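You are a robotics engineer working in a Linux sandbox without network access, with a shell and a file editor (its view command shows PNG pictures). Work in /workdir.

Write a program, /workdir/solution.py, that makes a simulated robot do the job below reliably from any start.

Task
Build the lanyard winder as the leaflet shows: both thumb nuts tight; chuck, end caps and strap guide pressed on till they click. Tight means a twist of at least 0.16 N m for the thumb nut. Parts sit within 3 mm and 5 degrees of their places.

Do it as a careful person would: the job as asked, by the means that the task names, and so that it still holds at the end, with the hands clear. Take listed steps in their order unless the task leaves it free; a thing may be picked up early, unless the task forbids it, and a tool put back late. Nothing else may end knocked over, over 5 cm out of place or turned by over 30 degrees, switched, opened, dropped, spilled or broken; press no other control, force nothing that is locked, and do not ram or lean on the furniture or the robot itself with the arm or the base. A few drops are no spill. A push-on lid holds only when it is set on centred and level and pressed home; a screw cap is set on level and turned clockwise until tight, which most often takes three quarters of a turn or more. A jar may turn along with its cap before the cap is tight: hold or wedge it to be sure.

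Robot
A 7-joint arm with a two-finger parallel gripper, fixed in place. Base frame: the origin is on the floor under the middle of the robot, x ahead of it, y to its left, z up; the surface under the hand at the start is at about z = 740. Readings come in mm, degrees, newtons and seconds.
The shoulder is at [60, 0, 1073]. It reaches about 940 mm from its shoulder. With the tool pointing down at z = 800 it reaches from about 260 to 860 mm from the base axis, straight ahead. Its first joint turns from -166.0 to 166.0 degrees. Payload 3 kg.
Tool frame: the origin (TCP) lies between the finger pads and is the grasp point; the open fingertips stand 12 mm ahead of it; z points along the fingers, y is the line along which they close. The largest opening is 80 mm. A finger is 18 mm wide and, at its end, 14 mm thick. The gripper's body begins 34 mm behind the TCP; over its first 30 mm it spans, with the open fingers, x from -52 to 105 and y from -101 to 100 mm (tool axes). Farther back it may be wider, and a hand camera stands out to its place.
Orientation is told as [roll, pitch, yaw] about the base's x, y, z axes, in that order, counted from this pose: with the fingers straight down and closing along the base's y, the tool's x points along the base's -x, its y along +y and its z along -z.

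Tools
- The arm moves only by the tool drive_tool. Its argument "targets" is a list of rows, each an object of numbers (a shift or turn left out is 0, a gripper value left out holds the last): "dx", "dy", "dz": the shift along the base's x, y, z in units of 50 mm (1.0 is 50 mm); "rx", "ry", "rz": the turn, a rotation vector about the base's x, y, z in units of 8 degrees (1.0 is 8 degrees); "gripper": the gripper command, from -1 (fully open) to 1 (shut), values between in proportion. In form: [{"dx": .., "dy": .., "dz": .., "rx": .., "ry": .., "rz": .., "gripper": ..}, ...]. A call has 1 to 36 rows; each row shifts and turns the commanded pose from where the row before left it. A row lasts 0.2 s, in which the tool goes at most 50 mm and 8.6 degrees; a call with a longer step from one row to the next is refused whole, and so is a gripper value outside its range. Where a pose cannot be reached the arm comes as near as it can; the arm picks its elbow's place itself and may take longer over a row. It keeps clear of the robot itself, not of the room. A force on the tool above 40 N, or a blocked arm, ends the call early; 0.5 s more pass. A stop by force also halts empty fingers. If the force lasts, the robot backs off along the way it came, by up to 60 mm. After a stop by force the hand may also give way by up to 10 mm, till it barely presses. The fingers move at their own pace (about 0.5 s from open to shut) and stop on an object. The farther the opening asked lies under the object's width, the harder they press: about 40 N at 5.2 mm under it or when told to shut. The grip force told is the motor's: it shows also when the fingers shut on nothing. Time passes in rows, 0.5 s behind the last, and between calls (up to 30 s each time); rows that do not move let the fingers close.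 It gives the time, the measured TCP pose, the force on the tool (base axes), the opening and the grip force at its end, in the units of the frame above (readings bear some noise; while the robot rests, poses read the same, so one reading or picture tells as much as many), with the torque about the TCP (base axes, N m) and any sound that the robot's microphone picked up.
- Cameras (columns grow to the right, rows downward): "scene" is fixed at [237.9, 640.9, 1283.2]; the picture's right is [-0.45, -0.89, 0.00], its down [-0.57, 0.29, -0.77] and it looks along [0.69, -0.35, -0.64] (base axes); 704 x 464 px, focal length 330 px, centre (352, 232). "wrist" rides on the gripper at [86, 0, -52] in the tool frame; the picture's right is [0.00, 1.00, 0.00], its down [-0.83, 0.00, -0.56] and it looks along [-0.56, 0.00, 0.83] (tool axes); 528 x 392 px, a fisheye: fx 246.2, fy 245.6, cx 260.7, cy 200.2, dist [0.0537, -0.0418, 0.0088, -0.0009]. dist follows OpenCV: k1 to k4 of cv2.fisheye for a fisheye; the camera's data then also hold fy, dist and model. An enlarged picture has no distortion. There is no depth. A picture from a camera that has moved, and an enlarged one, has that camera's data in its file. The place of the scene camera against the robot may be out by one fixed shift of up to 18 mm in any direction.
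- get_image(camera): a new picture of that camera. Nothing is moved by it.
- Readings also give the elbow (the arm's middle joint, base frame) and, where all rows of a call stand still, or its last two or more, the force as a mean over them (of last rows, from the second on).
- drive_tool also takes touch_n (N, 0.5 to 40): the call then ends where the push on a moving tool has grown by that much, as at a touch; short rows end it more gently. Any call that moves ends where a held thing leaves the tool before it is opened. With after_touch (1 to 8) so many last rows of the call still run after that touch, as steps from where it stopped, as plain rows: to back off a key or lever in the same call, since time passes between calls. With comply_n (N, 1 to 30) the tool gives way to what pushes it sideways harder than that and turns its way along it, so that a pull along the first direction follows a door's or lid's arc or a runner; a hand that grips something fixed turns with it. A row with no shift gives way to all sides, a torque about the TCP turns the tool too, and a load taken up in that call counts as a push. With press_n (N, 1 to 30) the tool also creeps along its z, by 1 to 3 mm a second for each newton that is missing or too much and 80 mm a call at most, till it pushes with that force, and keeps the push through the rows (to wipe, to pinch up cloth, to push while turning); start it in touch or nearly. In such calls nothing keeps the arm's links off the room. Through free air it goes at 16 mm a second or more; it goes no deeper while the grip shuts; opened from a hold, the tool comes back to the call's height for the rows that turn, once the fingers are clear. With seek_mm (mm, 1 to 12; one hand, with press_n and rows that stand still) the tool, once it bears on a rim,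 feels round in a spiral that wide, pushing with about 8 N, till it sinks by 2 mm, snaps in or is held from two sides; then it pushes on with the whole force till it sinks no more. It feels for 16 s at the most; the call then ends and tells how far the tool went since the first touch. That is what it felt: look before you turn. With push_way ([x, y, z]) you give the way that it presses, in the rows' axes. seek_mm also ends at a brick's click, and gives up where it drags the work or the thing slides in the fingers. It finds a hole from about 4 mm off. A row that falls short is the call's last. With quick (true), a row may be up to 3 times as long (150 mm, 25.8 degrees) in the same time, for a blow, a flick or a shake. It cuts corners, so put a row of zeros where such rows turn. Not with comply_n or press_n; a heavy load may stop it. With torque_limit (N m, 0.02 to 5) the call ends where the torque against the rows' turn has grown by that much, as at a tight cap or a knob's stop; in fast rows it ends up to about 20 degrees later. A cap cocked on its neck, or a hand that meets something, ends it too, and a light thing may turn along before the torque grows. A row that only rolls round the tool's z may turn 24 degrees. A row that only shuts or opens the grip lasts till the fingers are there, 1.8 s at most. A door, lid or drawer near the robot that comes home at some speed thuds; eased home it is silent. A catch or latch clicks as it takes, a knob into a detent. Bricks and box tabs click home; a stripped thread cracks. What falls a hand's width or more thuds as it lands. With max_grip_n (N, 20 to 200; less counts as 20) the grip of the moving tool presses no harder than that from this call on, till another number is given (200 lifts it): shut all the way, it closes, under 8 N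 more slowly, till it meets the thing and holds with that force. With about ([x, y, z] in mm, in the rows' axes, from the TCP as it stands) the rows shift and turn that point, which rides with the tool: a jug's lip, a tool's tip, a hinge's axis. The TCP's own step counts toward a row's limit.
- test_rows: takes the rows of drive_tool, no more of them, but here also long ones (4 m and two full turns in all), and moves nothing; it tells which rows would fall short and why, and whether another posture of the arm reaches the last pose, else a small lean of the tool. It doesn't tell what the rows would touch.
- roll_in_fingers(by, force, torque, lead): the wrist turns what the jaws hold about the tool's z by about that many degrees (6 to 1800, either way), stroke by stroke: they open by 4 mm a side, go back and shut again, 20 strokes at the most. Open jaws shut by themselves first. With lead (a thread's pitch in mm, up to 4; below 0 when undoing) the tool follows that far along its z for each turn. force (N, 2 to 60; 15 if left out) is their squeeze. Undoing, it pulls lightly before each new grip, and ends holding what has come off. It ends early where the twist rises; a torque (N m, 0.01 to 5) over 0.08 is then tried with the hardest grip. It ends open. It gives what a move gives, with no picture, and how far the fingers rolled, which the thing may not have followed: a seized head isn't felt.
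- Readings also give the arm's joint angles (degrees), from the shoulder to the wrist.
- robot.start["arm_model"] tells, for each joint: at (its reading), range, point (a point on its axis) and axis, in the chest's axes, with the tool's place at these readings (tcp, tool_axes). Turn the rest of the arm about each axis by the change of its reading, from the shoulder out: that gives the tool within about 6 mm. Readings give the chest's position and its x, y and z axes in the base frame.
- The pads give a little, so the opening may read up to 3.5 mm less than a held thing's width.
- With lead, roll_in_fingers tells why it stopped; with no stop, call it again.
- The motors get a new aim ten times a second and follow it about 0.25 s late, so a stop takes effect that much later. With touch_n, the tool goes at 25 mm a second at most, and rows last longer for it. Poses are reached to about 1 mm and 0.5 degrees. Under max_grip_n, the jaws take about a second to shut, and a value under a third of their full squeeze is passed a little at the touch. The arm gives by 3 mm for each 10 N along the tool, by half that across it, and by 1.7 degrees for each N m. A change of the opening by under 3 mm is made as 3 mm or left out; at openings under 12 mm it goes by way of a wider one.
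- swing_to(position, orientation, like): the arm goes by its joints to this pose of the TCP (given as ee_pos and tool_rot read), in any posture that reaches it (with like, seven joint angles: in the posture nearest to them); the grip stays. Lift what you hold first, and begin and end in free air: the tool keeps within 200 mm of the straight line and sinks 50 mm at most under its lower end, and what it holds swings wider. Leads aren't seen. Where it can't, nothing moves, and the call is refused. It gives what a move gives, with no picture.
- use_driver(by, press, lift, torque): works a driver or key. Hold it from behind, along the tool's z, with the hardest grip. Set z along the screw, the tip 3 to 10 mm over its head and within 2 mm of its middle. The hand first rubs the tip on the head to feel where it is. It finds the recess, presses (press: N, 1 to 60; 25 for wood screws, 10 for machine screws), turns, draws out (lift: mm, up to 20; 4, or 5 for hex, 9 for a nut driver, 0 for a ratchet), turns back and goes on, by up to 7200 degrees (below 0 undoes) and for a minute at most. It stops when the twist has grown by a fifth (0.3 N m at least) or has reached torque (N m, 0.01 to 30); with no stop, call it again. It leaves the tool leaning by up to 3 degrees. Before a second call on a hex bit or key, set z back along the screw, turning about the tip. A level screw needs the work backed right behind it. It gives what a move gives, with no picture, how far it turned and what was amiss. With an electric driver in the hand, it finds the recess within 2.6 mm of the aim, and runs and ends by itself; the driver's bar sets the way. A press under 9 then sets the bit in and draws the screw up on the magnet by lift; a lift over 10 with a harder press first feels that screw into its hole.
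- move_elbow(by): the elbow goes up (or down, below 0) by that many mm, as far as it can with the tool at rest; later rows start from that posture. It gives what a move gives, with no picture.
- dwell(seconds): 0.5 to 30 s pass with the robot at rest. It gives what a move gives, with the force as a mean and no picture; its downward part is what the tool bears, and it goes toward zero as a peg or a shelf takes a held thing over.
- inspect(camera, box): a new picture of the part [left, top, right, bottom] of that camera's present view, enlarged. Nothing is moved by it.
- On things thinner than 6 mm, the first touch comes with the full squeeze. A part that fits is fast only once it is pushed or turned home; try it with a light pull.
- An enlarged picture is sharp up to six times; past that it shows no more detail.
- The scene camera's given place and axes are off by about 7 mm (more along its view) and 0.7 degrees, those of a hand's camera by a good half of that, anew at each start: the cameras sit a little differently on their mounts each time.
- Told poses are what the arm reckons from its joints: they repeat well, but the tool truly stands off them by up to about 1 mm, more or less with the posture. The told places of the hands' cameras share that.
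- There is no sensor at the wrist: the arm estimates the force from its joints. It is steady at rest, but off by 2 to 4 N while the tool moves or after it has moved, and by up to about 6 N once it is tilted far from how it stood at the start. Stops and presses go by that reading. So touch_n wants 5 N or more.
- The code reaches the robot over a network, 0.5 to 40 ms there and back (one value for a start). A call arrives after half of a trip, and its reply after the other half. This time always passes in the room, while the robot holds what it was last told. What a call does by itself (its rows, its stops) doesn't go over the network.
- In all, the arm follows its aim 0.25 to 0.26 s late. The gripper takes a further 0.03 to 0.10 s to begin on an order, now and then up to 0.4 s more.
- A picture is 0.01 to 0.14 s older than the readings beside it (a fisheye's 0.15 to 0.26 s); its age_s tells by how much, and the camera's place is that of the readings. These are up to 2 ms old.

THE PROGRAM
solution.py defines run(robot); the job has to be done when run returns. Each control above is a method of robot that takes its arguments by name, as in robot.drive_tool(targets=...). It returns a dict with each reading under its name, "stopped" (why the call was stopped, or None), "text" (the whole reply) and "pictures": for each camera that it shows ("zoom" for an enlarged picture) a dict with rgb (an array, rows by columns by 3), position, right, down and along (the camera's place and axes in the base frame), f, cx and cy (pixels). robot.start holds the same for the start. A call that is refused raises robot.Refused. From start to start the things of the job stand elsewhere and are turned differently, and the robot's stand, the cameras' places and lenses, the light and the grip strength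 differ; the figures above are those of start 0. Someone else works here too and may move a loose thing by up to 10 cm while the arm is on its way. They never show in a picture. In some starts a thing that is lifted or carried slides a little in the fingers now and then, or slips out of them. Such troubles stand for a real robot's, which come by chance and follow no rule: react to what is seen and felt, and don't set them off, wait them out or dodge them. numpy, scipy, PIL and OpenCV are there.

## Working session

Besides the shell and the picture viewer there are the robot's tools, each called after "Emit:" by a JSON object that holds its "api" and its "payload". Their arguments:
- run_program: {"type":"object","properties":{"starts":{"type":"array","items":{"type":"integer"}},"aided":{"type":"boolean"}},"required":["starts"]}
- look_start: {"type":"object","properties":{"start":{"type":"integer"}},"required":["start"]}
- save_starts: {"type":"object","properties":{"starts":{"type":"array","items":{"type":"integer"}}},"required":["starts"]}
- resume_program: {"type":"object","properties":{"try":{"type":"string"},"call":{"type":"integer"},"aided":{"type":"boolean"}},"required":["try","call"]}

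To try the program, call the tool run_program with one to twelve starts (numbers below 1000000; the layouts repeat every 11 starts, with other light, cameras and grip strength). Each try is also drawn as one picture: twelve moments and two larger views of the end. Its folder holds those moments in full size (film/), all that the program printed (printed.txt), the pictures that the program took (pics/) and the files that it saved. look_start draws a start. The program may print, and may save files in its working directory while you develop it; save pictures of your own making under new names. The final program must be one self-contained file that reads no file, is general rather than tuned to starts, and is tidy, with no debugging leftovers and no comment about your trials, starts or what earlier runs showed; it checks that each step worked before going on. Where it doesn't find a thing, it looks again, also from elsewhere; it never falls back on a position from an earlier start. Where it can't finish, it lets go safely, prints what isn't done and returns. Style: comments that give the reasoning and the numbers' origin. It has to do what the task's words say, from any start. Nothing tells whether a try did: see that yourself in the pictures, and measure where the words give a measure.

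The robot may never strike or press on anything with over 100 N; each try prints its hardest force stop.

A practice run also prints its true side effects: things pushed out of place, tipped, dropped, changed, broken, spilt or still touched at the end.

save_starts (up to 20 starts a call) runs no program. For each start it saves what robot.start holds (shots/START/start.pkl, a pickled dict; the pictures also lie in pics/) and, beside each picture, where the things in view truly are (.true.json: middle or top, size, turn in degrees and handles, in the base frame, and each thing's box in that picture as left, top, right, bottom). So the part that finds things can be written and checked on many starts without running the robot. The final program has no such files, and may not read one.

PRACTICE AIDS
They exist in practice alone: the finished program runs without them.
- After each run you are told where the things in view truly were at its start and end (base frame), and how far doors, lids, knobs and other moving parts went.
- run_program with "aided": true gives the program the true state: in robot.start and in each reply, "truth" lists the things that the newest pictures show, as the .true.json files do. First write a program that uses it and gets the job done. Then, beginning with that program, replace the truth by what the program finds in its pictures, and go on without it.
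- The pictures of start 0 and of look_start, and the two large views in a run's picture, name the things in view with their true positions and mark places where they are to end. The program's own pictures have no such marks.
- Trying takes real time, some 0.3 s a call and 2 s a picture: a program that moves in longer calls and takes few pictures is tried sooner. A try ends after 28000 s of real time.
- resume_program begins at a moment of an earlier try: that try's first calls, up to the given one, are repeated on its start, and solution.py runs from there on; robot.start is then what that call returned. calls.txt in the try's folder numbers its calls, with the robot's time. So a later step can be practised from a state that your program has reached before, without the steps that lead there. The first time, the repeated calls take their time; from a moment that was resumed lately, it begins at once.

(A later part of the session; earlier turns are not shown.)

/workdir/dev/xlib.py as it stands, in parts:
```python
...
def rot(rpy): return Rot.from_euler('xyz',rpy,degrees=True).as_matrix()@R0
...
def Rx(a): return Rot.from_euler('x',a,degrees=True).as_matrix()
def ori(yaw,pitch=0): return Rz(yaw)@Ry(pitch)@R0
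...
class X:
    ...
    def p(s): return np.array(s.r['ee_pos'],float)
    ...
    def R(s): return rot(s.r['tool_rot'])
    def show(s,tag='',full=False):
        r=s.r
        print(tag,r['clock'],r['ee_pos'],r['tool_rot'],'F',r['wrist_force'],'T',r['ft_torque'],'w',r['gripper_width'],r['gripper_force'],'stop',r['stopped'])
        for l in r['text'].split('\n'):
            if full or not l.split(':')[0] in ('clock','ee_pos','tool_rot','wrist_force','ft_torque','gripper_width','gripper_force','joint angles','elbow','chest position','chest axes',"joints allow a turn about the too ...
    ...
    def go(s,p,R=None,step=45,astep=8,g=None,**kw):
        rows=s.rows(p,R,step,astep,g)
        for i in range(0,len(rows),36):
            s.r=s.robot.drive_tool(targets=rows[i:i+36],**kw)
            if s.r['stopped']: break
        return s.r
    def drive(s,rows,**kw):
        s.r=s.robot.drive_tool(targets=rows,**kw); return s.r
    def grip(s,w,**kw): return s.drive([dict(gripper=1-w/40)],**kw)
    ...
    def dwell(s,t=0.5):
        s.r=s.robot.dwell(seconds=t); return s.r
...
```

View /workdir/v/a.png

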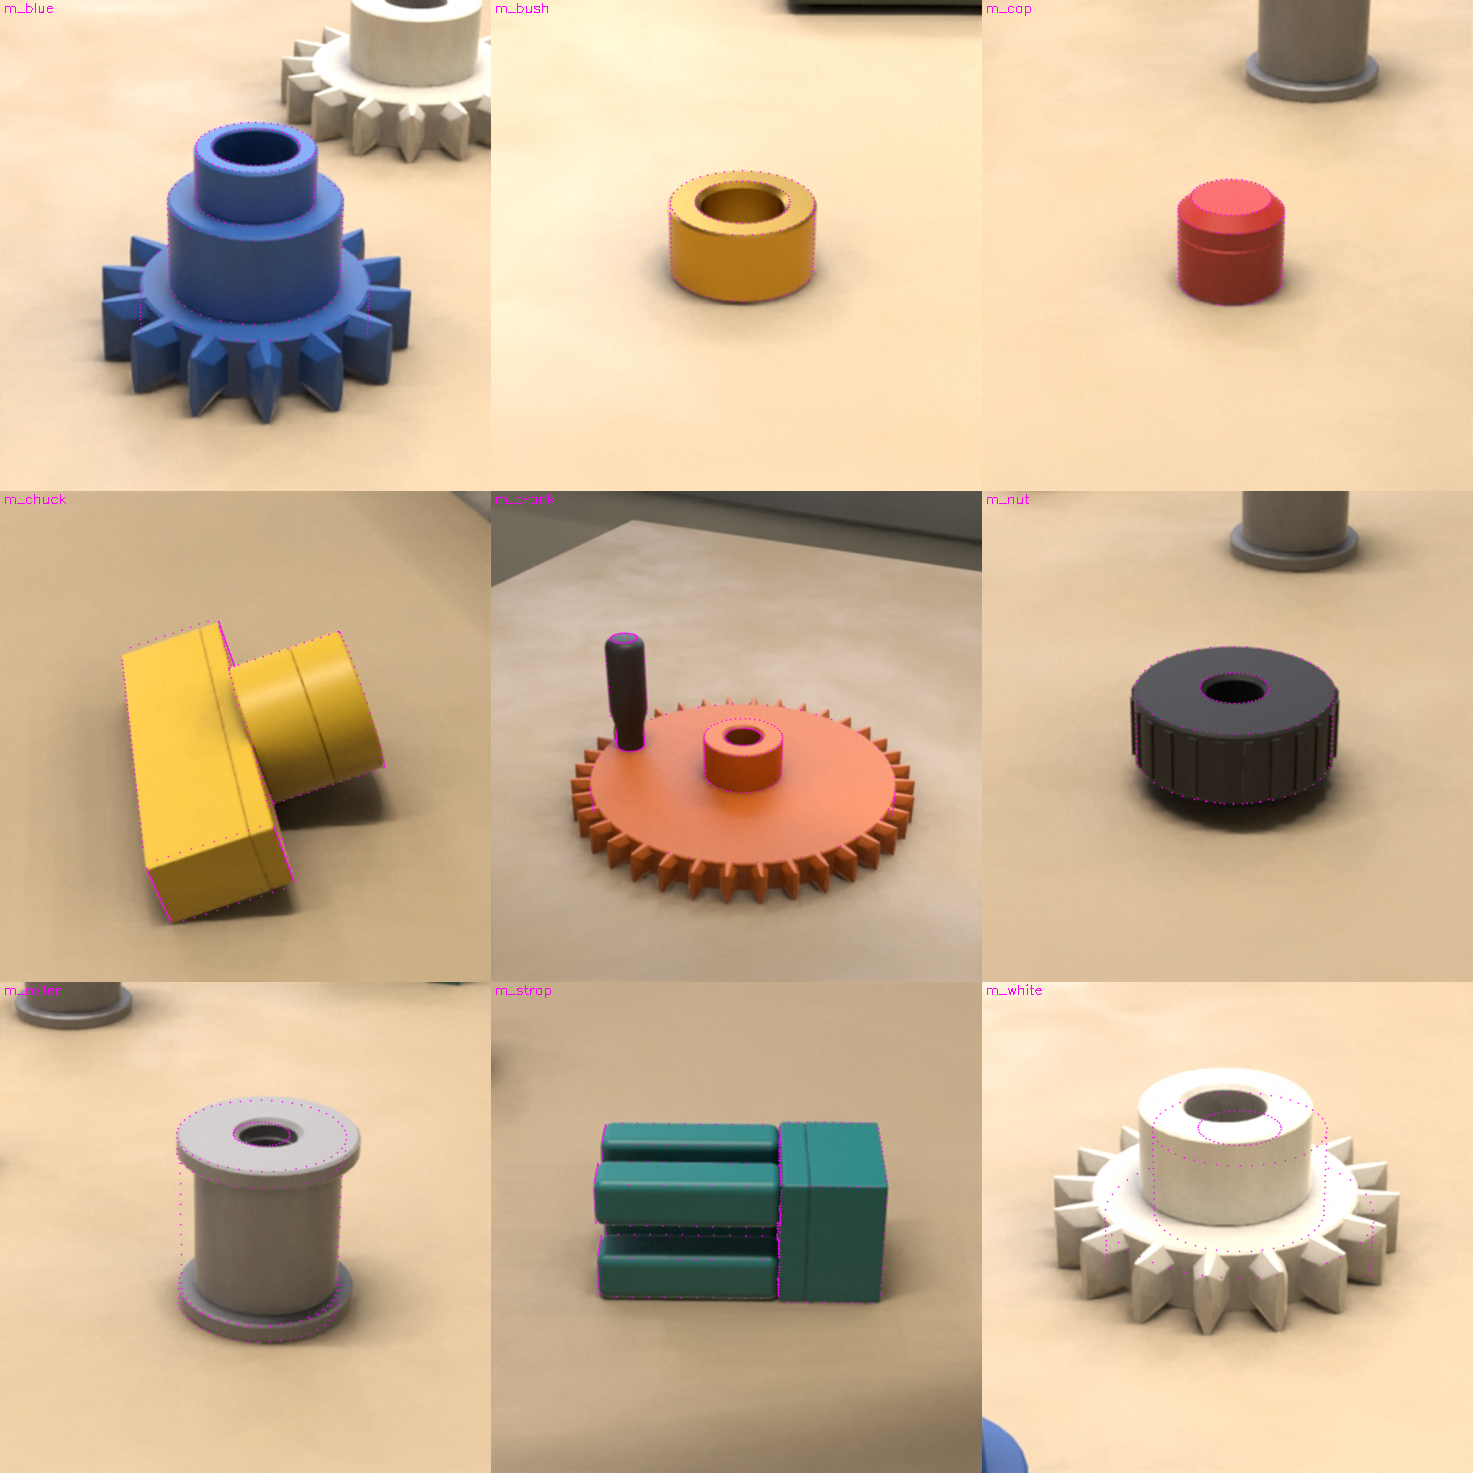

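```bash
cd /workdir
python3 -c "
import pickle,numpy as np
for s in range(11):
    m=pickle.load(open(f'shots/{s}/start.pkl','rb'))['arm_model']; P=np.array(m['point']); print(P[0],m['range'][6],np.linalg.norm(np.diff(P,axis=0),axis=1).round(1),np.linalg.norm(P[6]-m['tcp']).round(1))
"
cat > dev/e4.py <<'EOF'
def run(robot):
    x=X(robot)
    x.go([480,-20,1000],ori(0)); x.grip(20)
    base=np.array([420.,-20,0])
    def probe(R,tag):
        x.go(base+[0,0,900],R,astep=6); x.go(base+[0,0,850])
        x.go(base+[0,0,735],step=5,touch_n=5); x.dwell()
        print(tag,'z',x.p[2].round(1),'R',x.r['tool_rot'],'F',x.r['wrist_force'],'T',x.r['ft_torque'],x.r['joint angles'])
        x.go(base+[0,0,900])
    r=robot.test_rows(targets=[dict(dx=9,dz=-4)]); print(r['text'],r.keys())
    probe(ori(0),'vertical'); x.show('',True)
    for a in (-20,-30,-40,-50): probe(Rx(a)@ori(90),'cam down %d'%a if False else 'lean %d'%a)
    for a in (30,45,55,65,75): probe(Rx(a)@ori(90),'lean %d'%a)
    x.go(base+[0,0,950],ori(0))
    for a in (20,35,-20,-35): probe(Rx(a)@ori(0),'roll %d'%a)
    x.go(base+[0,0,950],ori(0))
    x.r=robot.swing_to(position=[450,0,1000],orientation=[0,0,150],like=[0,-20,0,140,0,55,-150]); x.show('swing',True)
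    x.r=robot.move_elbow(by=-30); x.show('elbow',True)
EOF
cat dev/xlib.py dev/e4.py > solution.py
```

```text
[60.  0.  0.] [-209.0, 119.0] [  0.  315.9  82.5 392.8   0.  138.5] 100.0
[60.  0.  0.] [-209.0, 119.0] [  0.  316.   82.5 392.7   0.  138.6] 100.0
[60.  0.  0.] [-209.0, 119.0] [  0.  316.   82.5 392.8   0.  138.6] 100.0
[60.  0.  0.] [-209.0, 119.0] [  0.  315.9  82.5 392.8   0.  138.6] 100.0
[60.  0.  0.] [-209.0, 119.0] [  0.  316.   82.5 392.7   0.  138.6] 100.0
[60.  0.  0.] [-209.0, 119.0] [  0.  316.   82.4 392.7   0.  138.6] 100.0
[60.  0.  0.] [-209.0, 119.0] [  0.  316.   82.5 392.7   0.  138.6] 100.0
[60.  0.  0.] [-209.0, 119.0] [  0.  316.   82.5 392.8   0.  138.5] 100.0
[60.  0.  0.] [-209.0, 119.0] [  0.  316.   82.5 392.8   0.  138.5] 100.0
[60.  0.  0.] [-209.0, 119.0] [  0.  316.   82.5 392.8   0.  138.6] 100.0
[60.  0.  0.] [-209.0, 119.0] [  0.  316.   82.5 392.7   0.  138.6] 100.0
```

Emit:
{"api": "run_program", "payload": {"starts": [7]}}

```text
start 7: the program ran to its end; ended at 140 s after 77 calls; force stops 6, the hardest at 78 N; side effects: none; picture: runs/006_start7/film.png
truly, at the start (base frame, mm): brass bush middle [470.0, 515.0, 745.0], turned -144.0 degrees; brass bush middle [506.0, 334.0, 745.0], turned -45.0 degrees; brass bush middle [731.0, 357.0, 745.0], turned 111.0 degrees; crank wheel middle [636.0, 556.0, 765.0], turned 143.0 degrees; white gear middle [409.0, 427.0, 752.0], turned -14.0 degrees; blue gear middle [449.0, 656.0, 756.0], turned 51.0 degrees; guide roller middle [729.0, 214.0, 754.0], turned -96.0 degrees; guide roller middle [464.0, 277.0, 754.0], turned -79.0 degrees; guide roller middle [744.0, 46.0, 754.0], turned -162.0 degrees; thumb nut middle [486.0, 118.0, 747.0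], turned -176.0 degrees; thumb nut middle [606.0, -144.0, 747.0], turned 125.0 degrees; card chuck middle [688.0, -178.0, 752.0], turned -29.0 degrees; end cap middle [740.0, 157.0, 747.0], turned 136.0 degrees; end cap middle [738.0, 119.0, 747.0], turned -129.0 degrees; end cap middle [624.0, -258.0, 747.0], turned -46.0 degrees; strap guide middle [676.0, -298.0, 750.0], turned -123.0 degrees
truly, at the end (base frame, mm): brass bush middle [470.0, 515.0, 745.0], turned -144.0 degrees; brass bush middle [506.0, 334.0, 745.0], turned -45.0 degrees; brass bush middle [731.0, 357.0, 745.0], turned 111.0 degrees; crank wheel middle [636.0, 556.0, 765.0], turned 143.0 degrees; white gear middle [409.0, 427.0, 752.0], turned -14.0 degrees; blue gear middle [449.0, 656.0, 756.0], turned 51.0 degrees; guide roller middle [729.0, 214.0, 754.0], turned -96.0 degrees; guide roller middle [464.0, 277.0, 754.0], turned -79.0 degrees; guide roller middle [744.0, 46.0, 754.0], turned -162.0 degrees; thumb nut middle [486.0, 118.0, 747.0], turned -176.0 degrees; thumb nut middle [606.0, -144.0, 747.0], turned 125.0 degrees; card chuck middle [688.0, -178.0, 752.0], turned -29.0 degrees; end cap middle [740.0, 157.0, 747.0], turned 136.0 degrees; end cap middle [738.0, 119.0, 747.0], turned -129.0 degrees; strap guide middle [676.0, -298.0, 750.0], turned -123.0 degrees; winder base middle [620.0, 210.0, 795.0], turned -90.0 degrees
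.6, 148.8, -62.9, 34.3, -18.6]
lean -50 z 754.8 R [0.0, 49.9, 89.8] F [-0.4, -1.5, -0.5] T [-0.02, -0.27, -0.08] [34.0, 27.4, -19.1, 145.9, -62.4, 44.9, -14.5]
lean 30 z 755.4 R [-0.2, -29.8, 90.2] F [-1.0, 0.1, -0.4] T [-0.21, -0.19, -0.02] [107.0, -35.9, -130.3, 155.2, 0.0, 13.7, -116.1]
lean 45 z 773.6 R [0.0, -45.4, 90.0] F [0.8, -1.7, -1.1] T [0.08, 0.07, 0.19] [92.6, -44.5, -123.5, 151.5, 3.7, 27.5, -124.9]
lean 55 z 791.0 R [0.2, -55.4, 90.0] F [-1.6, -2.2, 0.0] T [-0.03, -0.06, -0.06] [86.6, -49.5, -121.3, 148.9, 5.7, 36.8, -128.1]
lean 65 z 810.7 R [-0.3, -65.4, 90.5] F [0.7, -0.3, -1.9] T [0.04, -0.06, 0.03] [82.0, -54.4, -120.3, 145.9, 7.7, 46.2, -130.5]
lean 75 z 828.4 R [0.1, -75.4, 90.0] F [0.8, -1.9, -1.8] T [-0.06, 0.05, 0.04] [79.5, -59.5, -120.5, 143.0, 9.7, 54.4, -131.5]
roll 20 z 759.9 R [20.1, 0.0, 0.2] F [0.2, -1.1, 0.0] T [-0.02, 0.08, 0.06] [11.9, 19.2, -14.0, 151.4, 68.3, 26.6, -67.7]
roll 35 z 765.4 R [35.3, 0.1, -0.3] F [-0.1, -0.4, -0.8] T [-0.09, 0.2, -0.03] [10.9, 21.3, -21.9, 148.3, 70.2, 45.9, -75.4]
roll -20 z 759.6 R [-19.7, 0.1, -0.1] F [0.3, -0.4, 0.5] T [0.03, -0.04, -0.18] [-6.5, 18.4, 2.1, 152.3, -69.6, 21.8, 63.6]
roll -35 z 764.7 R [-34.9, 0.2, 0.0] F [-0.6, -0.8, -0.5] T [0.09, -0.12, -0.13] [-6.6, 19.7, 11.0, 149.7, -73.2, 40.5, 73.1]
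swing 138.7 [449.8, 0.2, 999.8] [0.0, 0.0, 149.9] F [-1.6, -1.3, -1.5] T [0.21, -0.3, -0.11] w 19.8 0.0 stop None
     | clock: 138.7
     | ee_pos: [449.8, 0.2, 999.8]
     | tool_rot: [0.0, 0.0, 149.9]
     | wrist_force: [-1.6, -1.3, -1.5]
     | ft_torque: [0.21, -0.3, -0.11]
     | gripper_width: 19.8
     | gripper_force: 0.0
     | joint angles: [13.0, -22.6, -13.2, 153.0, -6.6, 49.2, -144.8]
     | elbow: [17.9, -28.9, 1396.0]
     | chest position: [-0.1, 0.1, 1073.0]
     | chest axes: [[1.0, 0.0, 0.0], [0.0, 1.0, 0.0], [0.0, 0.0, 1.0]]
     | stops so far: 6, the hardest at 78 N
elbow 140.3 [449.9, -0.2, 999.8] [0.0, 0.0, 149.8] F [0.6, -0.1, -2.1] T [0.17, 0.0, -0.14] w 19.8 0.0 stop None
     | clock: 140.3
     | ee_pos: [449.9, -0.2, 999.8]
     | tool_rot: [0.0, 0.0, 149.8]
     | wrist_force: [0.6, -0.1, -2.1]
     | ft_torque: [0.17, 0.0, -0.14]
     | gripper_width: 19.8
     | gripper_force: 0.0
     | joint angles: [48.3, -32.2, -48.5, 151.6, -29.3, 54.7, -127.3]
     | elbow: [25.1, -131.9, 1370.0]
     | chest position: [-0.1, -0.0, 1073.0]
     | chest axes: [[1.0, 0.0, 0.0], [0.0, 1.0, 0.0001], [0.0, -0.0001, 1.0]]
     | stops so far: 6, the hardest at 78 N
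```

```bash
cd /workdir/runs/006_start7; cut -c1-330 printed.txt
```

```text
would fall short: row 1 (row 1: the arm is stretched; short by 70.0 mm and 0.0 degrees; no clear posture reaches the last pose from here) dict_keys(['stopped', 'text', 'would fall short', 'pictures'])
vertical z 752.2 R [0.0, 0.0, 0.1] F [-2.1, 0.3, 1.4] T [0.04, -0.23, -0.04] [8.2, 20.5, -3.5, 157.6, 32.8, 2.3, -28.0]
 14.0 [419.7, -20.0, 899.2] [-0.1, 0.0, 0.0] F [0.2, -0.6, -1.3] T [0.08, 0.01, -0.14] w 19.8 0.0 stop None
     | clock: 14.0
     | ee_pos: [419.7, -20.0, 899.2]
     | tool_rot: [-0.1, 0.0, 0.0]
     | wrist_force: [0.2, -0.6, -1.3]
     | ft_torque: [0.08, 0.01, -0.14]
     | gripper_width: 19.8
     | gripper_force: 0.0
     | joint angles: [26.0, -14.7, -32.6, 162.8, -15.7, 30.6, 7.9]
     | elbow: [67.9, -45.1, 1396.2]
     | joints allow a turn about the tool's z of: [120.0, -250.0]
     | chest position: [-0.1, 0.1, 1073.0]
     | chest axes: [[1.0, 0.0, 0.0], [0.0, 1.0, 0.0], [0.0, 0.0, 1.0]]
     | stops so far: 1, the hardest at 77 N
lean -20 z 754.5 R [0.2, 20.1, 90.1] F [-1.2, -0.8, -0.2] T [0.09, -0.27, -0.04] [31.6, 22.6, -32.2, 154.4, -50.5, 10.7, -38.6]
lean -30 z 755.3 R [-0.1, 30.1, 89.9] F [0.6, -0.7, 0.2] T [0.12, -0.14, -0.09] [31.4, 22.6, -27.5, 151.5, -61.4, 22.6, -24.5]
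lean -40 z 755.2 R [0.2, 40.1, 90.0] F [-0.9, -0.1, 0.2] T [-0.07, -0.23, -0.14] [32.2, 24.2, -22.6, 148.8, -62.9, 34.3, -18.6]
lean -50 z 754.8 R [0.0, 49.9, 89.8] F [-0.4, -1.5, -0.5] T [-0.02, -0.27, -0.08] [34.0, 27.4, -19.1, 145.9, -62.4, 44.9, -14.5]
lean 30 z 755.4 R [-0.2, -29.8, 90.2] F [-1.0, 0.1, -0.4] T [-0.21, -0.19, -0.02] [107.0, -35.9, -130.3, 155.2, 0.0, 13.7, -116.1]
lean 45 z 773.6 R [0.0, -45.4, 90.0] F [0.8, -1.7, -1.1] T [0.08, 0.07, 0.19] [92.6, -44.5, -123.5, 151.5, 3.7, 27.5, -124.9]
lean 55 z 791.0 R [0.2, -55.4, 90.0] F [-1.6, -2.2, 0.0] T [-0.03, -0.06, -0.06] [86.6, -49.5, -121.3, 148.9, 5.7, 36.8, -128.1]
lean 65 z 810.7 R [-0.3, -65.4, 90.5] F [0.7, -0.3, -1.9] T [0.04, -0.06, 0.03] [82.0, -54.4, -120.3, 145.9, 7.7, 46.2, -130.5]
lean 75 z 828.4 R [0.1, -75.4, 90.0] F [0.8, -1.9, -1.8] T [-0.06, 0.05, 0.04] [79.5, -59.5, -120.5, 143.0, 9.7, 54.4, -131.5]
roll 20 z 759.9 R [20.1, 0.0, 0.2] F [0.2, -1.1, 0.0] T [-0.02, 0.08, 0.06] [11.9, 19.2, -14.0, 151.4, 68.3, 26.6, -67.7]
roll 35 z 765.4 R [35.3, 0.1, -0.3] F [-0.1, -0.4, -0.8] T [-0.09, 0.2, -0.03] [10.9, 21.3, -21.9, 148.3, 70.2, 45.9, -75.4]
roll -20 z 759.6 R [-19.7, 0.1, -0.1] F [0.3, -0.4, 0.5] T [0.03, -0.04, -0.18] [-6.5, 18.4, 2.1, 152.3, -69.6, 21.8, 63.6]
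roll -35 z 764.7 R [-34.9, 0.2, 0.0] F [-0.6, -0.8, -0.5] T [0.09, -0.12, -0.13] [-6.6, 19.7, 11.0, 149.7, -73.2, 40.5, 73.1]
swing 138.7 [449.8, 0.2, 999.8] [0.0, 0.0, 149.9] F [-1.6, -1.3, -1.5] T [0.21, -0.3, -0.11] w 19.8 0.0 stop None
     | clock: 138.7
     | ee_pos: [449.8, 0.2, 999.8]
     | tool_rot: [0.0, 0.0, 149.9]
     | wrist_force: [-1.6, -1.3, -1.5]
     | ft_torque: [0.21, -0.3, -0.11]
     | gripper_width: 19.8
     | gripper_force: 0.0
     | joint angles: [13.0, -22.6, -13.2, 153.0, -6.6, 49.2, -144.8]
     | elbow: [17.9, -28.9, 1396.0]
     | chest position: [-0.1, 0.1, 1073.0]
     | chest axes: [[1.0, 0.0, 0.0], [0.0, 1.0, 0.0], [0.0, 0.0, 1.0]]
     | stops so far: 6, the hardest at 78 N
elbow 140.3 [449.9, -0.2, 999.8] [0.0, 0.0, 149.8] F [0.6, -0.1, -2.1] T [0.17, 0.0, -0.14] w 19.8 0.0 stop None
     | clock: 140.3
     | ee_pos: [449.9, -0.2, 999.8]
     | tool_rot: [0.0, 0.0, 149.8]
     | wrist_force: [0.6, -0.1, -2.1]
     | ft_torque: [0.17, 0.0, -0.14]
     | gripper_width: 19.8
     | gripper_force: 0.0
     | joint angles: [48.3, -32.2, -48.5, 151.6, -29.3, 54.7, -127.3]
     | elbow: [25.1, -131.9, 1370.0]
     | chest position: [-0.1, -0.0, 1073.0]
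     | chest axes: [[1.0, 0.0, 0.0], [0.0, 1.0, 0.0001], [0.0, -0.0001, 1.0]]
     | stops so far: 6, the hardest at 78 N
```

```bash
cd /workdir
cat > dev/e5.py <<'EOF'
def run(robot):
    x=X(robot)
    cmd=x.p.copy()
    def to(p,n=None,step=40,tail=0):
        nonlocal cmd
        d=np.array(p,float)-cmd; n=n or max(1,math.ceil(np.linalg.norm(d)/step))
        x.drive([dict(dx=d[0]/50/n,dy=d[1]/50/n,dz=d[2]/50/n)]*n+[{'dx':0}]*tail); cmd=np.array(p,float)
    def err(t): print(t,(x.p-cmd).round(1),x.r['tool_rot'],x.r['wrist_force'],x.r['clock'])
    rng=np.random.default_rng(0)
    for k in range(6):
        t=np.array([rng.uniform(520,650),rng.uniform(-150,300),900])
        to(t+[0,0,40]); err('over')
        to(t,step=10); err(' down'); x.dwell(); err(' dwell')
        if k%2==0:
            for i in range(4):
                to(cmd+(t-x.p)); print('   fb',(x.p-t).round(1),(cmd-t).round(1))
            to(t)
        rows=[];prev=np.zeros(3)
        for i,a in enumerate([3,-2.5,2,-1.5,1,-.5,0]):
            q=np.array([a,a,0.]);d=(q-prev)/50;prev=q; rows+=[dict(dx=d[0],dy=d[1]),{'dx':0}]
        x.drive(rows); err(' dither')
        for i in range(3): to(cmd-[0,0,5],step=1.5); err('   slow')
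    x.grip(20)
    base=np.array([520.,-40,0])
    def probe(R,tag,z0,step):
        x.go(base+[0,0,900],R,astep=6); x.go(base+[0,0,z0+10]); x.go(base+[0,0,z0],step=5)
        x.go(base+[0,0,745],step=step,touch_n=5); x.show(tag); x.dwell()
        print(tag,'z',x.p[2].round(1),'F',x.r['wrist_force'],x.r['joint angles'])
        x.go(base+[0,0,900])
    probe(ori(0),'vertical',760,1)
    probe(ori(0),'vertical',760,2)
    base=np.array([480.,-40,0])
    for a in (-55,-62,-69,-76,-85): probe(Rx(a)@ori(90),'lean %d'%a,800,1.7)
EOF
cat dev/xlib.py dev/e5.py > solution.py
```

```text
(no output)
```

Emit:
{"api": "run_program", "payload": {"starts": [4]}}

```text
start 4: the program ran to its end; ended at 148 s after 100 calls; force stops 1, the hardest at 40 N; side effects: none; picture: runs/007_start4/film.png
truly, at the start (base frame, mm): brass bush middle [463.0, 216.0, 745.0], turned -148.0 degrees; brass bush middle [441.0, 11.0, 745.0], turned -2.0 degrees; brass bush middle [718.0, 268.0, 745.0], turned -5.0 degrees; crank wheel middle [824.0, 417.0, 765.0], turned -38.0 degrees; white gear middle [580.0, 412.0, 752.0], turned -96.0 degrees; blue gear middle [573.0, 554.0, 756.0], turned -33.0 degrees; guide roller middle [785.0, -166.0, 754.0], turned 2.0 degrees; guide roller middle [642.0, -195.0, 754.0], turned -2.0 degrees; guide roller middle [589.0, -213.0, 754.0], turned 135.0 degrees; thumb nut middle [495.0, -73.0, 747.0], turned 39.0 degrees; thumb nut middle [665.0, -433.0, 747.0], turned -77.0 degrees; card chuck middle [471.0, -294.0, 752.0], turned 165.0 degrees; end cap middle [762.0, 17.0, 747.0], turned -144.0 degrees; end cap middle [744.0, -103.0, 747.0], turned 128.0 degrees; end cap middle [561.0, -410.0, 747.0], turned 5.0 degrees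; strap guide middle [698.0, -365.0, 750.0], turned 38.0 degrees
truly, at the end (base frame, mm): brass bush middle [463.0, 216.0, 745.0], turned -148.0 degrees; brass bush middle [441.0, 11.0, 745.0], turned -2.0 degrees; brass bush middle [718.0, 268.0, 745.0], turned -5.0 degrees; crank wheel middle [824.0, 417.0, 765.0], turned -38.0 degrees; white gear middle [580.0, 412.0, 752.0], turned -96.0 degrees; blue gear middle [573.0, 554.0, 756.0], turned -33.0 degrees; guide roller middle [785.0, -166.0, 754.0], turned 2.0 degrees; guide roller middle [642.0, -195.0, 754.0], turned -2.0 degrees; guide roller middle [589.0, -213.0, 754.0], turned 135.0 degrees; thumb nut middle [495.0, -73.0, 747.0], turned 39.0 degrees; thumb nut middle [665.0, -433.0, 747.0], turned -77.0 degrees; card chuck middle [471.0, -294.0, 752.0], turned 165.0 degrees; end cap middle [744.0, -103.0, 747.0], turned 128.0 degrees; end cap middle [561.0, -410.0, 747.0], turned 5.0 degrees; strap guide middle [698.0, -365.0, 750.0], turned 38.0 degrees; winder base middle [620.0, 60.0, 795.0], turned -90.0 degrees
e row's line, as far along as the tool got
     | stops so far: 1, the hardest at 40 N
     | stopped in row 28: the force on the tool changed by as much as was asked; the commanded pose now lies on the row's line, as far along as the tool got
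lean -55 z 756.6 F [-0.9, 2.3, 2.1] [-14.1, 34.8, 24.9, 134.3, -79.1, 70.6, -12.3]
lean -62 120.3 [479.2, -39.3, 765.3] [0.3, 62.3, 90.3] F [-0.1, 1.9, 2.7] T [0.23, 0.12, 0.06] w 19.9 0.1 stop stopped in row 22: the force on the tool changed by as much as was asked; the commanded pose now lies on the row's line, as far along as the tool got
     | stops so far: 1, the hardest at 40 N
     | stopped in row 22: the force on the tool changed by as much as was asked; the commanded pose now lies on the row's line, as far along as the tool got
lean -62 z 765.4 F [0.1, 2.2, 2.4] [-11.0, 36.9, 25.1, 132.5, -78.5, 79.3, -11.0]
lean -69 129.6 [480.7, -39.9, 772.6] [-1.2, 69.0, 88.9] F [-0.3, 1.3, 3.1] T [0.41, 0.07, -0.02] w 19.9 0.1 stop stopped in row 18: the force on the tool changed by as much as was asked; the commanded pose now lies on the row's line, as far along as the tool got
     | stops so far: 1, the hardest at 40 N
     | stopped in row 18: the force on the tool changed by as much as was asked; the commanded pose now lies on the row's line, as far along as the tool got
lean -69 z 772.6 F [-0.4, 1.1, 2.9] [-7.9, 39.1, 24.4, 130.5, -78.3, 86.4, -9.4]
lean -76 138.0 [480.2, -40.0, 779.6] [0.9, 76.0, 90.9] F [0.2, 3.1, 3.7] T [0.27, 0.25, -0.09] w 19.9 0.1 stop stopped in row 14: the force on the tool changed by as much as was asked; the commanded pose now lies on the row's line, as far along as the tool got
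     | stops so far: 1, the hardest at 40 N
     | stopped in row 14: the force on the tool changed by as much as was asked; the commanded pose now lies on the row's line, as far along as the tool got
lean -76 z 779.7 F [0.2, 3.5, 3.4] [-4.5, 41.7, 23.2, 128.1, -77.6, 93.6, -9.0]
lean -85 145.3 [479.9, -39.4, 788.2] [-3.0, 85.3, 87.0] F [0.0, 3.5, 1.0] T [0.18, 0.2, -0.09] w 19.9 0.0 stop stopped in row 9: the force on the tool changed by as much as was asked; the commanded pose now lies on the row's line, as far along as the tool got
     | stops so far: 1, the hardest at 40 N
     | stopped in row 9: the force on the tool changed by as much as was asked; the commanded pose now lies on the row's line, as far along as the tool got
lean -85 z 788.2 F [-0.1, 3.6, 1.0] [-0.3, 45.6, 21.4, 124.8, -77.1, 102.7, -7.3]
```

```bash
cd /workdir/runs/007_start4; cut -c1-200 printed.txt | grep -v "mean force"; python3 -c "
import pickle,glob,numpy as np,sys
sys.path.insert(0,'/workdir/dev')
from xlib import *
for f in sorted(glob.glob('../005_start6/plate*.pkl'))[:8]:
    d=pickle.load(open(f,'rb')); p=d['pic']; R=rot(d['r']['tool_rot']); print((R.T@(p['position']-d['r']['ee_pos'])).round(2),(R.T@p['along']).round(4),(R.T@p['right']).round(4))
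"
```

```text
over [ 0.9 -0.1  0.2] [0.0, 0.1, 0.0] [-0.3, 0.4, -0.4] 2.7
 down [ 0.7 -0.6  0.3] [0.0, 0.0, 0.0] [0.1, 0.1, -0.1] 4.0
 dwell [ 0.7 -0.7  0.5] [0.0, 0.0, 0.0] [0.2, 0.1, -0.1] 5.0
   fb [-0.3 -0.1 -0.5] [-0.7  0.7 -0.5]
   fb [-0.2 -0.1 -0.4] [-0.4  0.8  0. ]
   fb [0.5 0.6 0.7] [-0.2  0.9  0.4]
   fb [-0.2 -0.1 -0.5] [-0.7  0.3 -0.3]
 dither [ 0.3 -0.1  0. ] [0.0, 0.0, 0.0] [-0.3, -0.9, -0.4] 12.0
   slow [ 0.4 -0.3  0.6] [0.0, 0.0, 0.0] [1.0, 1.4, 0.6] 13.3
   slow [ 0.4 -0.5  0.6] [0.0, 0.0, 0.0] [-0.3, 0.5, 1.4] 14.7
   slow [ 0.4 -0.5  0.6] [0.0, 0.0, 0.0] [0.2, 0.2, 0.3] 16.0
over [-0.  -0.8  1.3] [0.2, -0.1, 0.1] [0.0, 1.1, 0.4] 17.3
 down [ 0.2 -0.6  0.8] [0.0, 0.0, 0.0] [0.2, 1.4, 0.7] 18.6
 dwell [ 0.2 -0.7  1. ] [0.0, 0.0, 0.0] [0.2, 1.5, 0.8] 19.7
 dither [-0.1 -0.5  1.2] [0.0, 0.0, 0.0] [0.9, 0.5, 0.8] 23.0
   slow [-0.  -0.6  0.7] [0.0, 0.0, 0.0] [-0.9, -0.2, 1.2] 24.3
   slow [-0.1 -0.5  1.6] [0.0, 0.0, 0.0] [-0.1, -0.2, 1.1] 25.6
   slow [ 0.3 -0.4  1.4] [0.0, 0.0, 0.0] [0.7, 0.2, 0.1] 27.0
over [-0.5  0.2  1.7] [0.0, 0.0, 0.0] [-0.8, 0.0, 0.9] 29.8
 down [-0.2  0.1  1.7] [0.0, 0.0, 0.0] [0.0, -0.9, 2.2] 31.2
 dwell [-0.2  0.2  2. ] [0.0, 0.0, 0.0] [-0.2, -1.0, 2.0] 32.2
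   fb [-0.2  0.3 -0.2] [ 0.2 -0.2 -2. ]
   fb [ 0.7 -0.5 -0.2] [ 0.5 -0.4 -1.8]
   fb [-0.2 -0.  -0.3] [-0.2  0.1 -1.6]
   fb [-0.1 -0.  -0.3] [ 0.   0.2 -1.3]
 dither [ 0.1 -0.1  1.6] [0.0, 0.0, 0.0] [0.6, 1.1, 0.6] 39.1
   slow [-0.1 -0.2  1.4] [0.0, 0.0, 0.0] [-0.4, 0.6, 1.8] 40.5
   slow [ 0.1 -0.   2. ] [0.0, 0.0, 0.0] [-0.4, -0.5, 1.7] 41.8
   slow [0.1 0.1 2. ] [0.0, 0.0, 0.0] [1.0, 0.7, 0.3] 43.1
over [-0.3 -0.1  1.6] [0.2, 0.0, 0.1] [0.4, -0.2, 1.0] 44.2
 down [-0.2 -0.1  1.9] [0.0, 0.0, 0.0] [0.6, -0.2, 0.9] 45.6
 dwell [-0.2 -0.3  2.2] [0.0, 0.0, 0.0] [0.8, -0.3, 0.8] 46.6
 dither [-1.1 -0.6  2. ] [0.0, 0.0, 0.0] [0.6, 0.1, 1.6] 49.9
   slow [-0.2 -0.3  2.6] [0.0, 0.0, 0.0] [0.5, 1.3, 1.9] 51.3
   slow [-0.1 -0.3  3.1] [0.0, 0.0, 0.0] [0.1, -0.8, -0.3] 52.6
   slow [ 0.1 -0.4  3. ] [0.0, 0.0, 0.0] [0.0, 0.1, -0.2] 53.9
over [-0.2 -0.1  2.4] [0.0, 0.1, 0.0] [0.3, 0.7, 1.5] 55.2
 down [ 0.3 -0.2  2.6] [0.0, 0.0, 0.0] [0.4, 0.2, 0.4] 56.5
 dwell [ 0.3 -0.3  2.8] [0.0, 0.0, 0.0] [0.4, 0.3, 0.6] 57.5
   fb [-0.7  0.3  0.1] [-0.3  0.3 -2.8]
   fb [ 0.2 -0.5  0.2] [ 0.3 -0.  -2.9]
   fb [ 0.2 -0.4 -0.7] [ 0.1  0.4 -3.1]
   fb [ 0.  -0.3  0.1] [-0.1  0.8 -2.4]
 dither [ 0.  -0.5  2.6] [0.0, 0.0, 0.0] [-0.1, 0.4, -0.3] 64.5
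   slow [ 0.1 -0.2  3. ] [0.0, 0.0, 0.0] [0.7, 0.7, 0.5] 65.8
   slow [ 0.  -0.3  2.8] [0.0, 0.0, 0.0] [-0.6, 0.1, 0.9] 67.2
   slow [ 0.2 -0.3  3.5] [0.0, 0.0, 0.0] [0.6, -0.2, 0.4] 68.5
over [-0.1 -0.3  3.1] [0.2, 0.0, 0.1] [0.4, 0.1, 1.0] 71.2
 down [-0.1  0.5  3.1] [0.0, 0.0, 0.0] [0.1, 0.6, 1.0] 72.7
 dwell [-0.1  0.3  3.3] [0.0, 0.0, 0.0] [0.2, 0.6, 1.0] 73.7
 dither [-0.1 -0.5  3.3] [0.0, 0.0, 0.0] [0.1, 1.4, 1.0] 77.0
   slow [-0.6  0.6  3.5] [0.0, 0.0, 0.0] [-0.8, 0.1, 0.1] 78.3
   slow [-0.6  0.6  3.9] [0.0, 0.0, 0.0] [1.1, 0.7, 1.1] 79.7
   slow [-0.8  0.2  4. ] [0.0, 0.0, 0.0] [0.0, 0.9, 1.8] 81.0
vertical 88.5 [520.2, -40.4, 752.4] [0.0, 0.0, 0.0] F [-0.8, 1.4, 0.4] T [-0.21, -0.1, 0.01] w 19.9 0.0 stop stopped in row 11: the force on the tool changed by as much as was asked; the commanded pos
     | stopped in row 11: the force on the tool changed by as much as was asked; the commanded pose now lies on the row's line, as far along as the tool got
vertical z 752.4 F [-0.9, 1.5, 0.3] [-21.6, 27.6, 12.1, 140.7, -24.5, 13.4, 13.1]
vertical 95.4 [520.3, -39.9, 752.3] [0.0, 0.0, 0.0] F [0.2, 0.3, 1.9] T [0.02, -0.07, -0.11] w 19.9 0.1 stop stopped in row 7: the force on the tool passed its limit at 40 N (the readings are from aft
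     | stops so far: 1, the hardest at 40 N
     | stopped in row 7: the force on the tool passed its limit at 40 N (the readings are from after the stop); the commanded pose is now the measured one
vertical z 752.3 F [-0.1, 0.3, 1.7] [-21.5, 27.6, 12.1, 140.7, -24.5, 13.4, 13.2]
lean -55 110.0 [480.3, -39.7, 756.6] [-0.2, 54.8, 89.8] F [-0.8, 2.3, 2.1] T [0.15, 0.08, 0.09] w 19.9 0.1 stop stopped in row 28: the force on the tool changed by as much as was asked; the commanded 
     | stops so far: 1, the hardest at 40 N
     | stopped in row 28: the force on the tool changed by as much as was asked; the commanded pose now lies on the row's line, as far along as the tool got
lean -55 z 756.6 F [-0.9, 2.3, 2.1] [-14.1, 34.8, 24.9, 134.3, -79.1, 70.6, -12.3]
lean -62 120.3 [479.2, -39.3, 765.3] [0.3, 62.3, 90.3] F [-0.1, 1.9, 2.7] T [0.23, 0.12, 0.06] w 19.9 0.1 stop stopped in row 22: the force on the tool changed by as much as was asked; the commanded p
     | stops so far: 1, the hardest at 40 N
     | stopped in row 22: the force on the tool changed by as much as was asked; the commanded pose now lies on the row's line, as far along as the tool got
lean -62 z 765.4 F [0.1, 2.2, 2.4] [-11.0, 36.9, 25.1, 132.5, -78.5, 79.3, -11.0]
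lean -69 129.6 [480.7, -39.9, 772.6] [-1.2, 69.0, 88.9] F [-0.3, 1.3, 3.1] T [0.41, 0.07, -0.02] w 19.9 0.1 stop stopped in row 18: the force on the tool changed by as much as was asked; the commanded
     | stops so far: 1, the hardest at 40 N
     | stopped in row 18: the force on the tool changed by as much as was asked; the commanded pose now lies on the row's line, as far along as the tool got
lean -69 z 772.6 F [-0.4, 1.1, 2.9] [-7.9, 39.1, 24.4, 130.5, -78.3, 86.4, -9.4]
lean -76 138.0 [480.2, -40.0, 779.6] [0.9, 76.0, 90.9] F [0.2, 3.1, 3.7] T [0.27, 0.25, -0.09] w 19.9 0.1 stop stopped in row 14: the force on the tool changed by as much as was asked; the commanded p
     | stops so far: 1, the hardest at 40 N
     | stopped in row 14: the force on the tool changed by as much as was asked; the commanded pose now lies on the row's line, as far along as the tool got
lean -76 z 779.7 F [0.2, 3.5, 3.4] [-4.5, 41.7, 23.2, 128.1, -77.6, 93.6, -9.0]
lean -85 145.3 [479.9, -39.4, 788.2] [-3.0, 85.3, 87.0] F [0.0, 3.5, 1.0] T [0.18, 0.2, -0.09] w 19.9 0.0 stop stopped in row 9: the force on the tool changed by as much as was asked; the commanded po
     | stops so far: 1, the hardest at 40 N
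     | stopped in row 9: the force on the tool changed by as much as was asked; the commanded pose now lies on the row's line, as far along as the tool got
lean -85 z 788.2 F [-0.1, 3.6, 1.0] [-0.3, 45.6, 21.4, 124.8, -77.1, 102.7, -7.3]
[ 86.4   0.  -52.8] [-5.621e-01 -5.000e-04  8.271e-01] [-1.3e-03  1.0e+00 -3.0e-04]
[ 86.7  -0.2 -53. ] [-5.620e-01 -4.000e-04  8.272e-01] [-8.e-04  1.e+00  0.e+00]
[ 86.94   0.17 -53.01] [-5.622e-01 -3.000e-04  8.270e-01] [-8.e-04  1.e+00 -1.e-04]
[ 86.38  -0.23 -53.17] [-5.621e-01 -3.000e-04  8.272e-01] [-6.e-04  1.e+00  1.e-04]
[ 8.663e+01  2.000e-02 -5.290e+01] [-5.621e-01 -6.000e-04  8.271e-01] [-1.900e-03  9.999e-01 -4.000e-04]
[ 86.91   0.26 -52.7 ] [-5.628e-01 -6.000e-04  8.266e-01] [-1.4e-03  1.0e+00 -4.0e-04]
[ 86.74   0.18 -53.  ] [-0.5616 -0.0013  0.8274] [-9.000e-04  9.999e-01  1.000e-03]
[ 86.41  -0.25 -53.25] [-0.5612 -0.001   0.8277] [-0.0019  0.9999 -0.    ]
```

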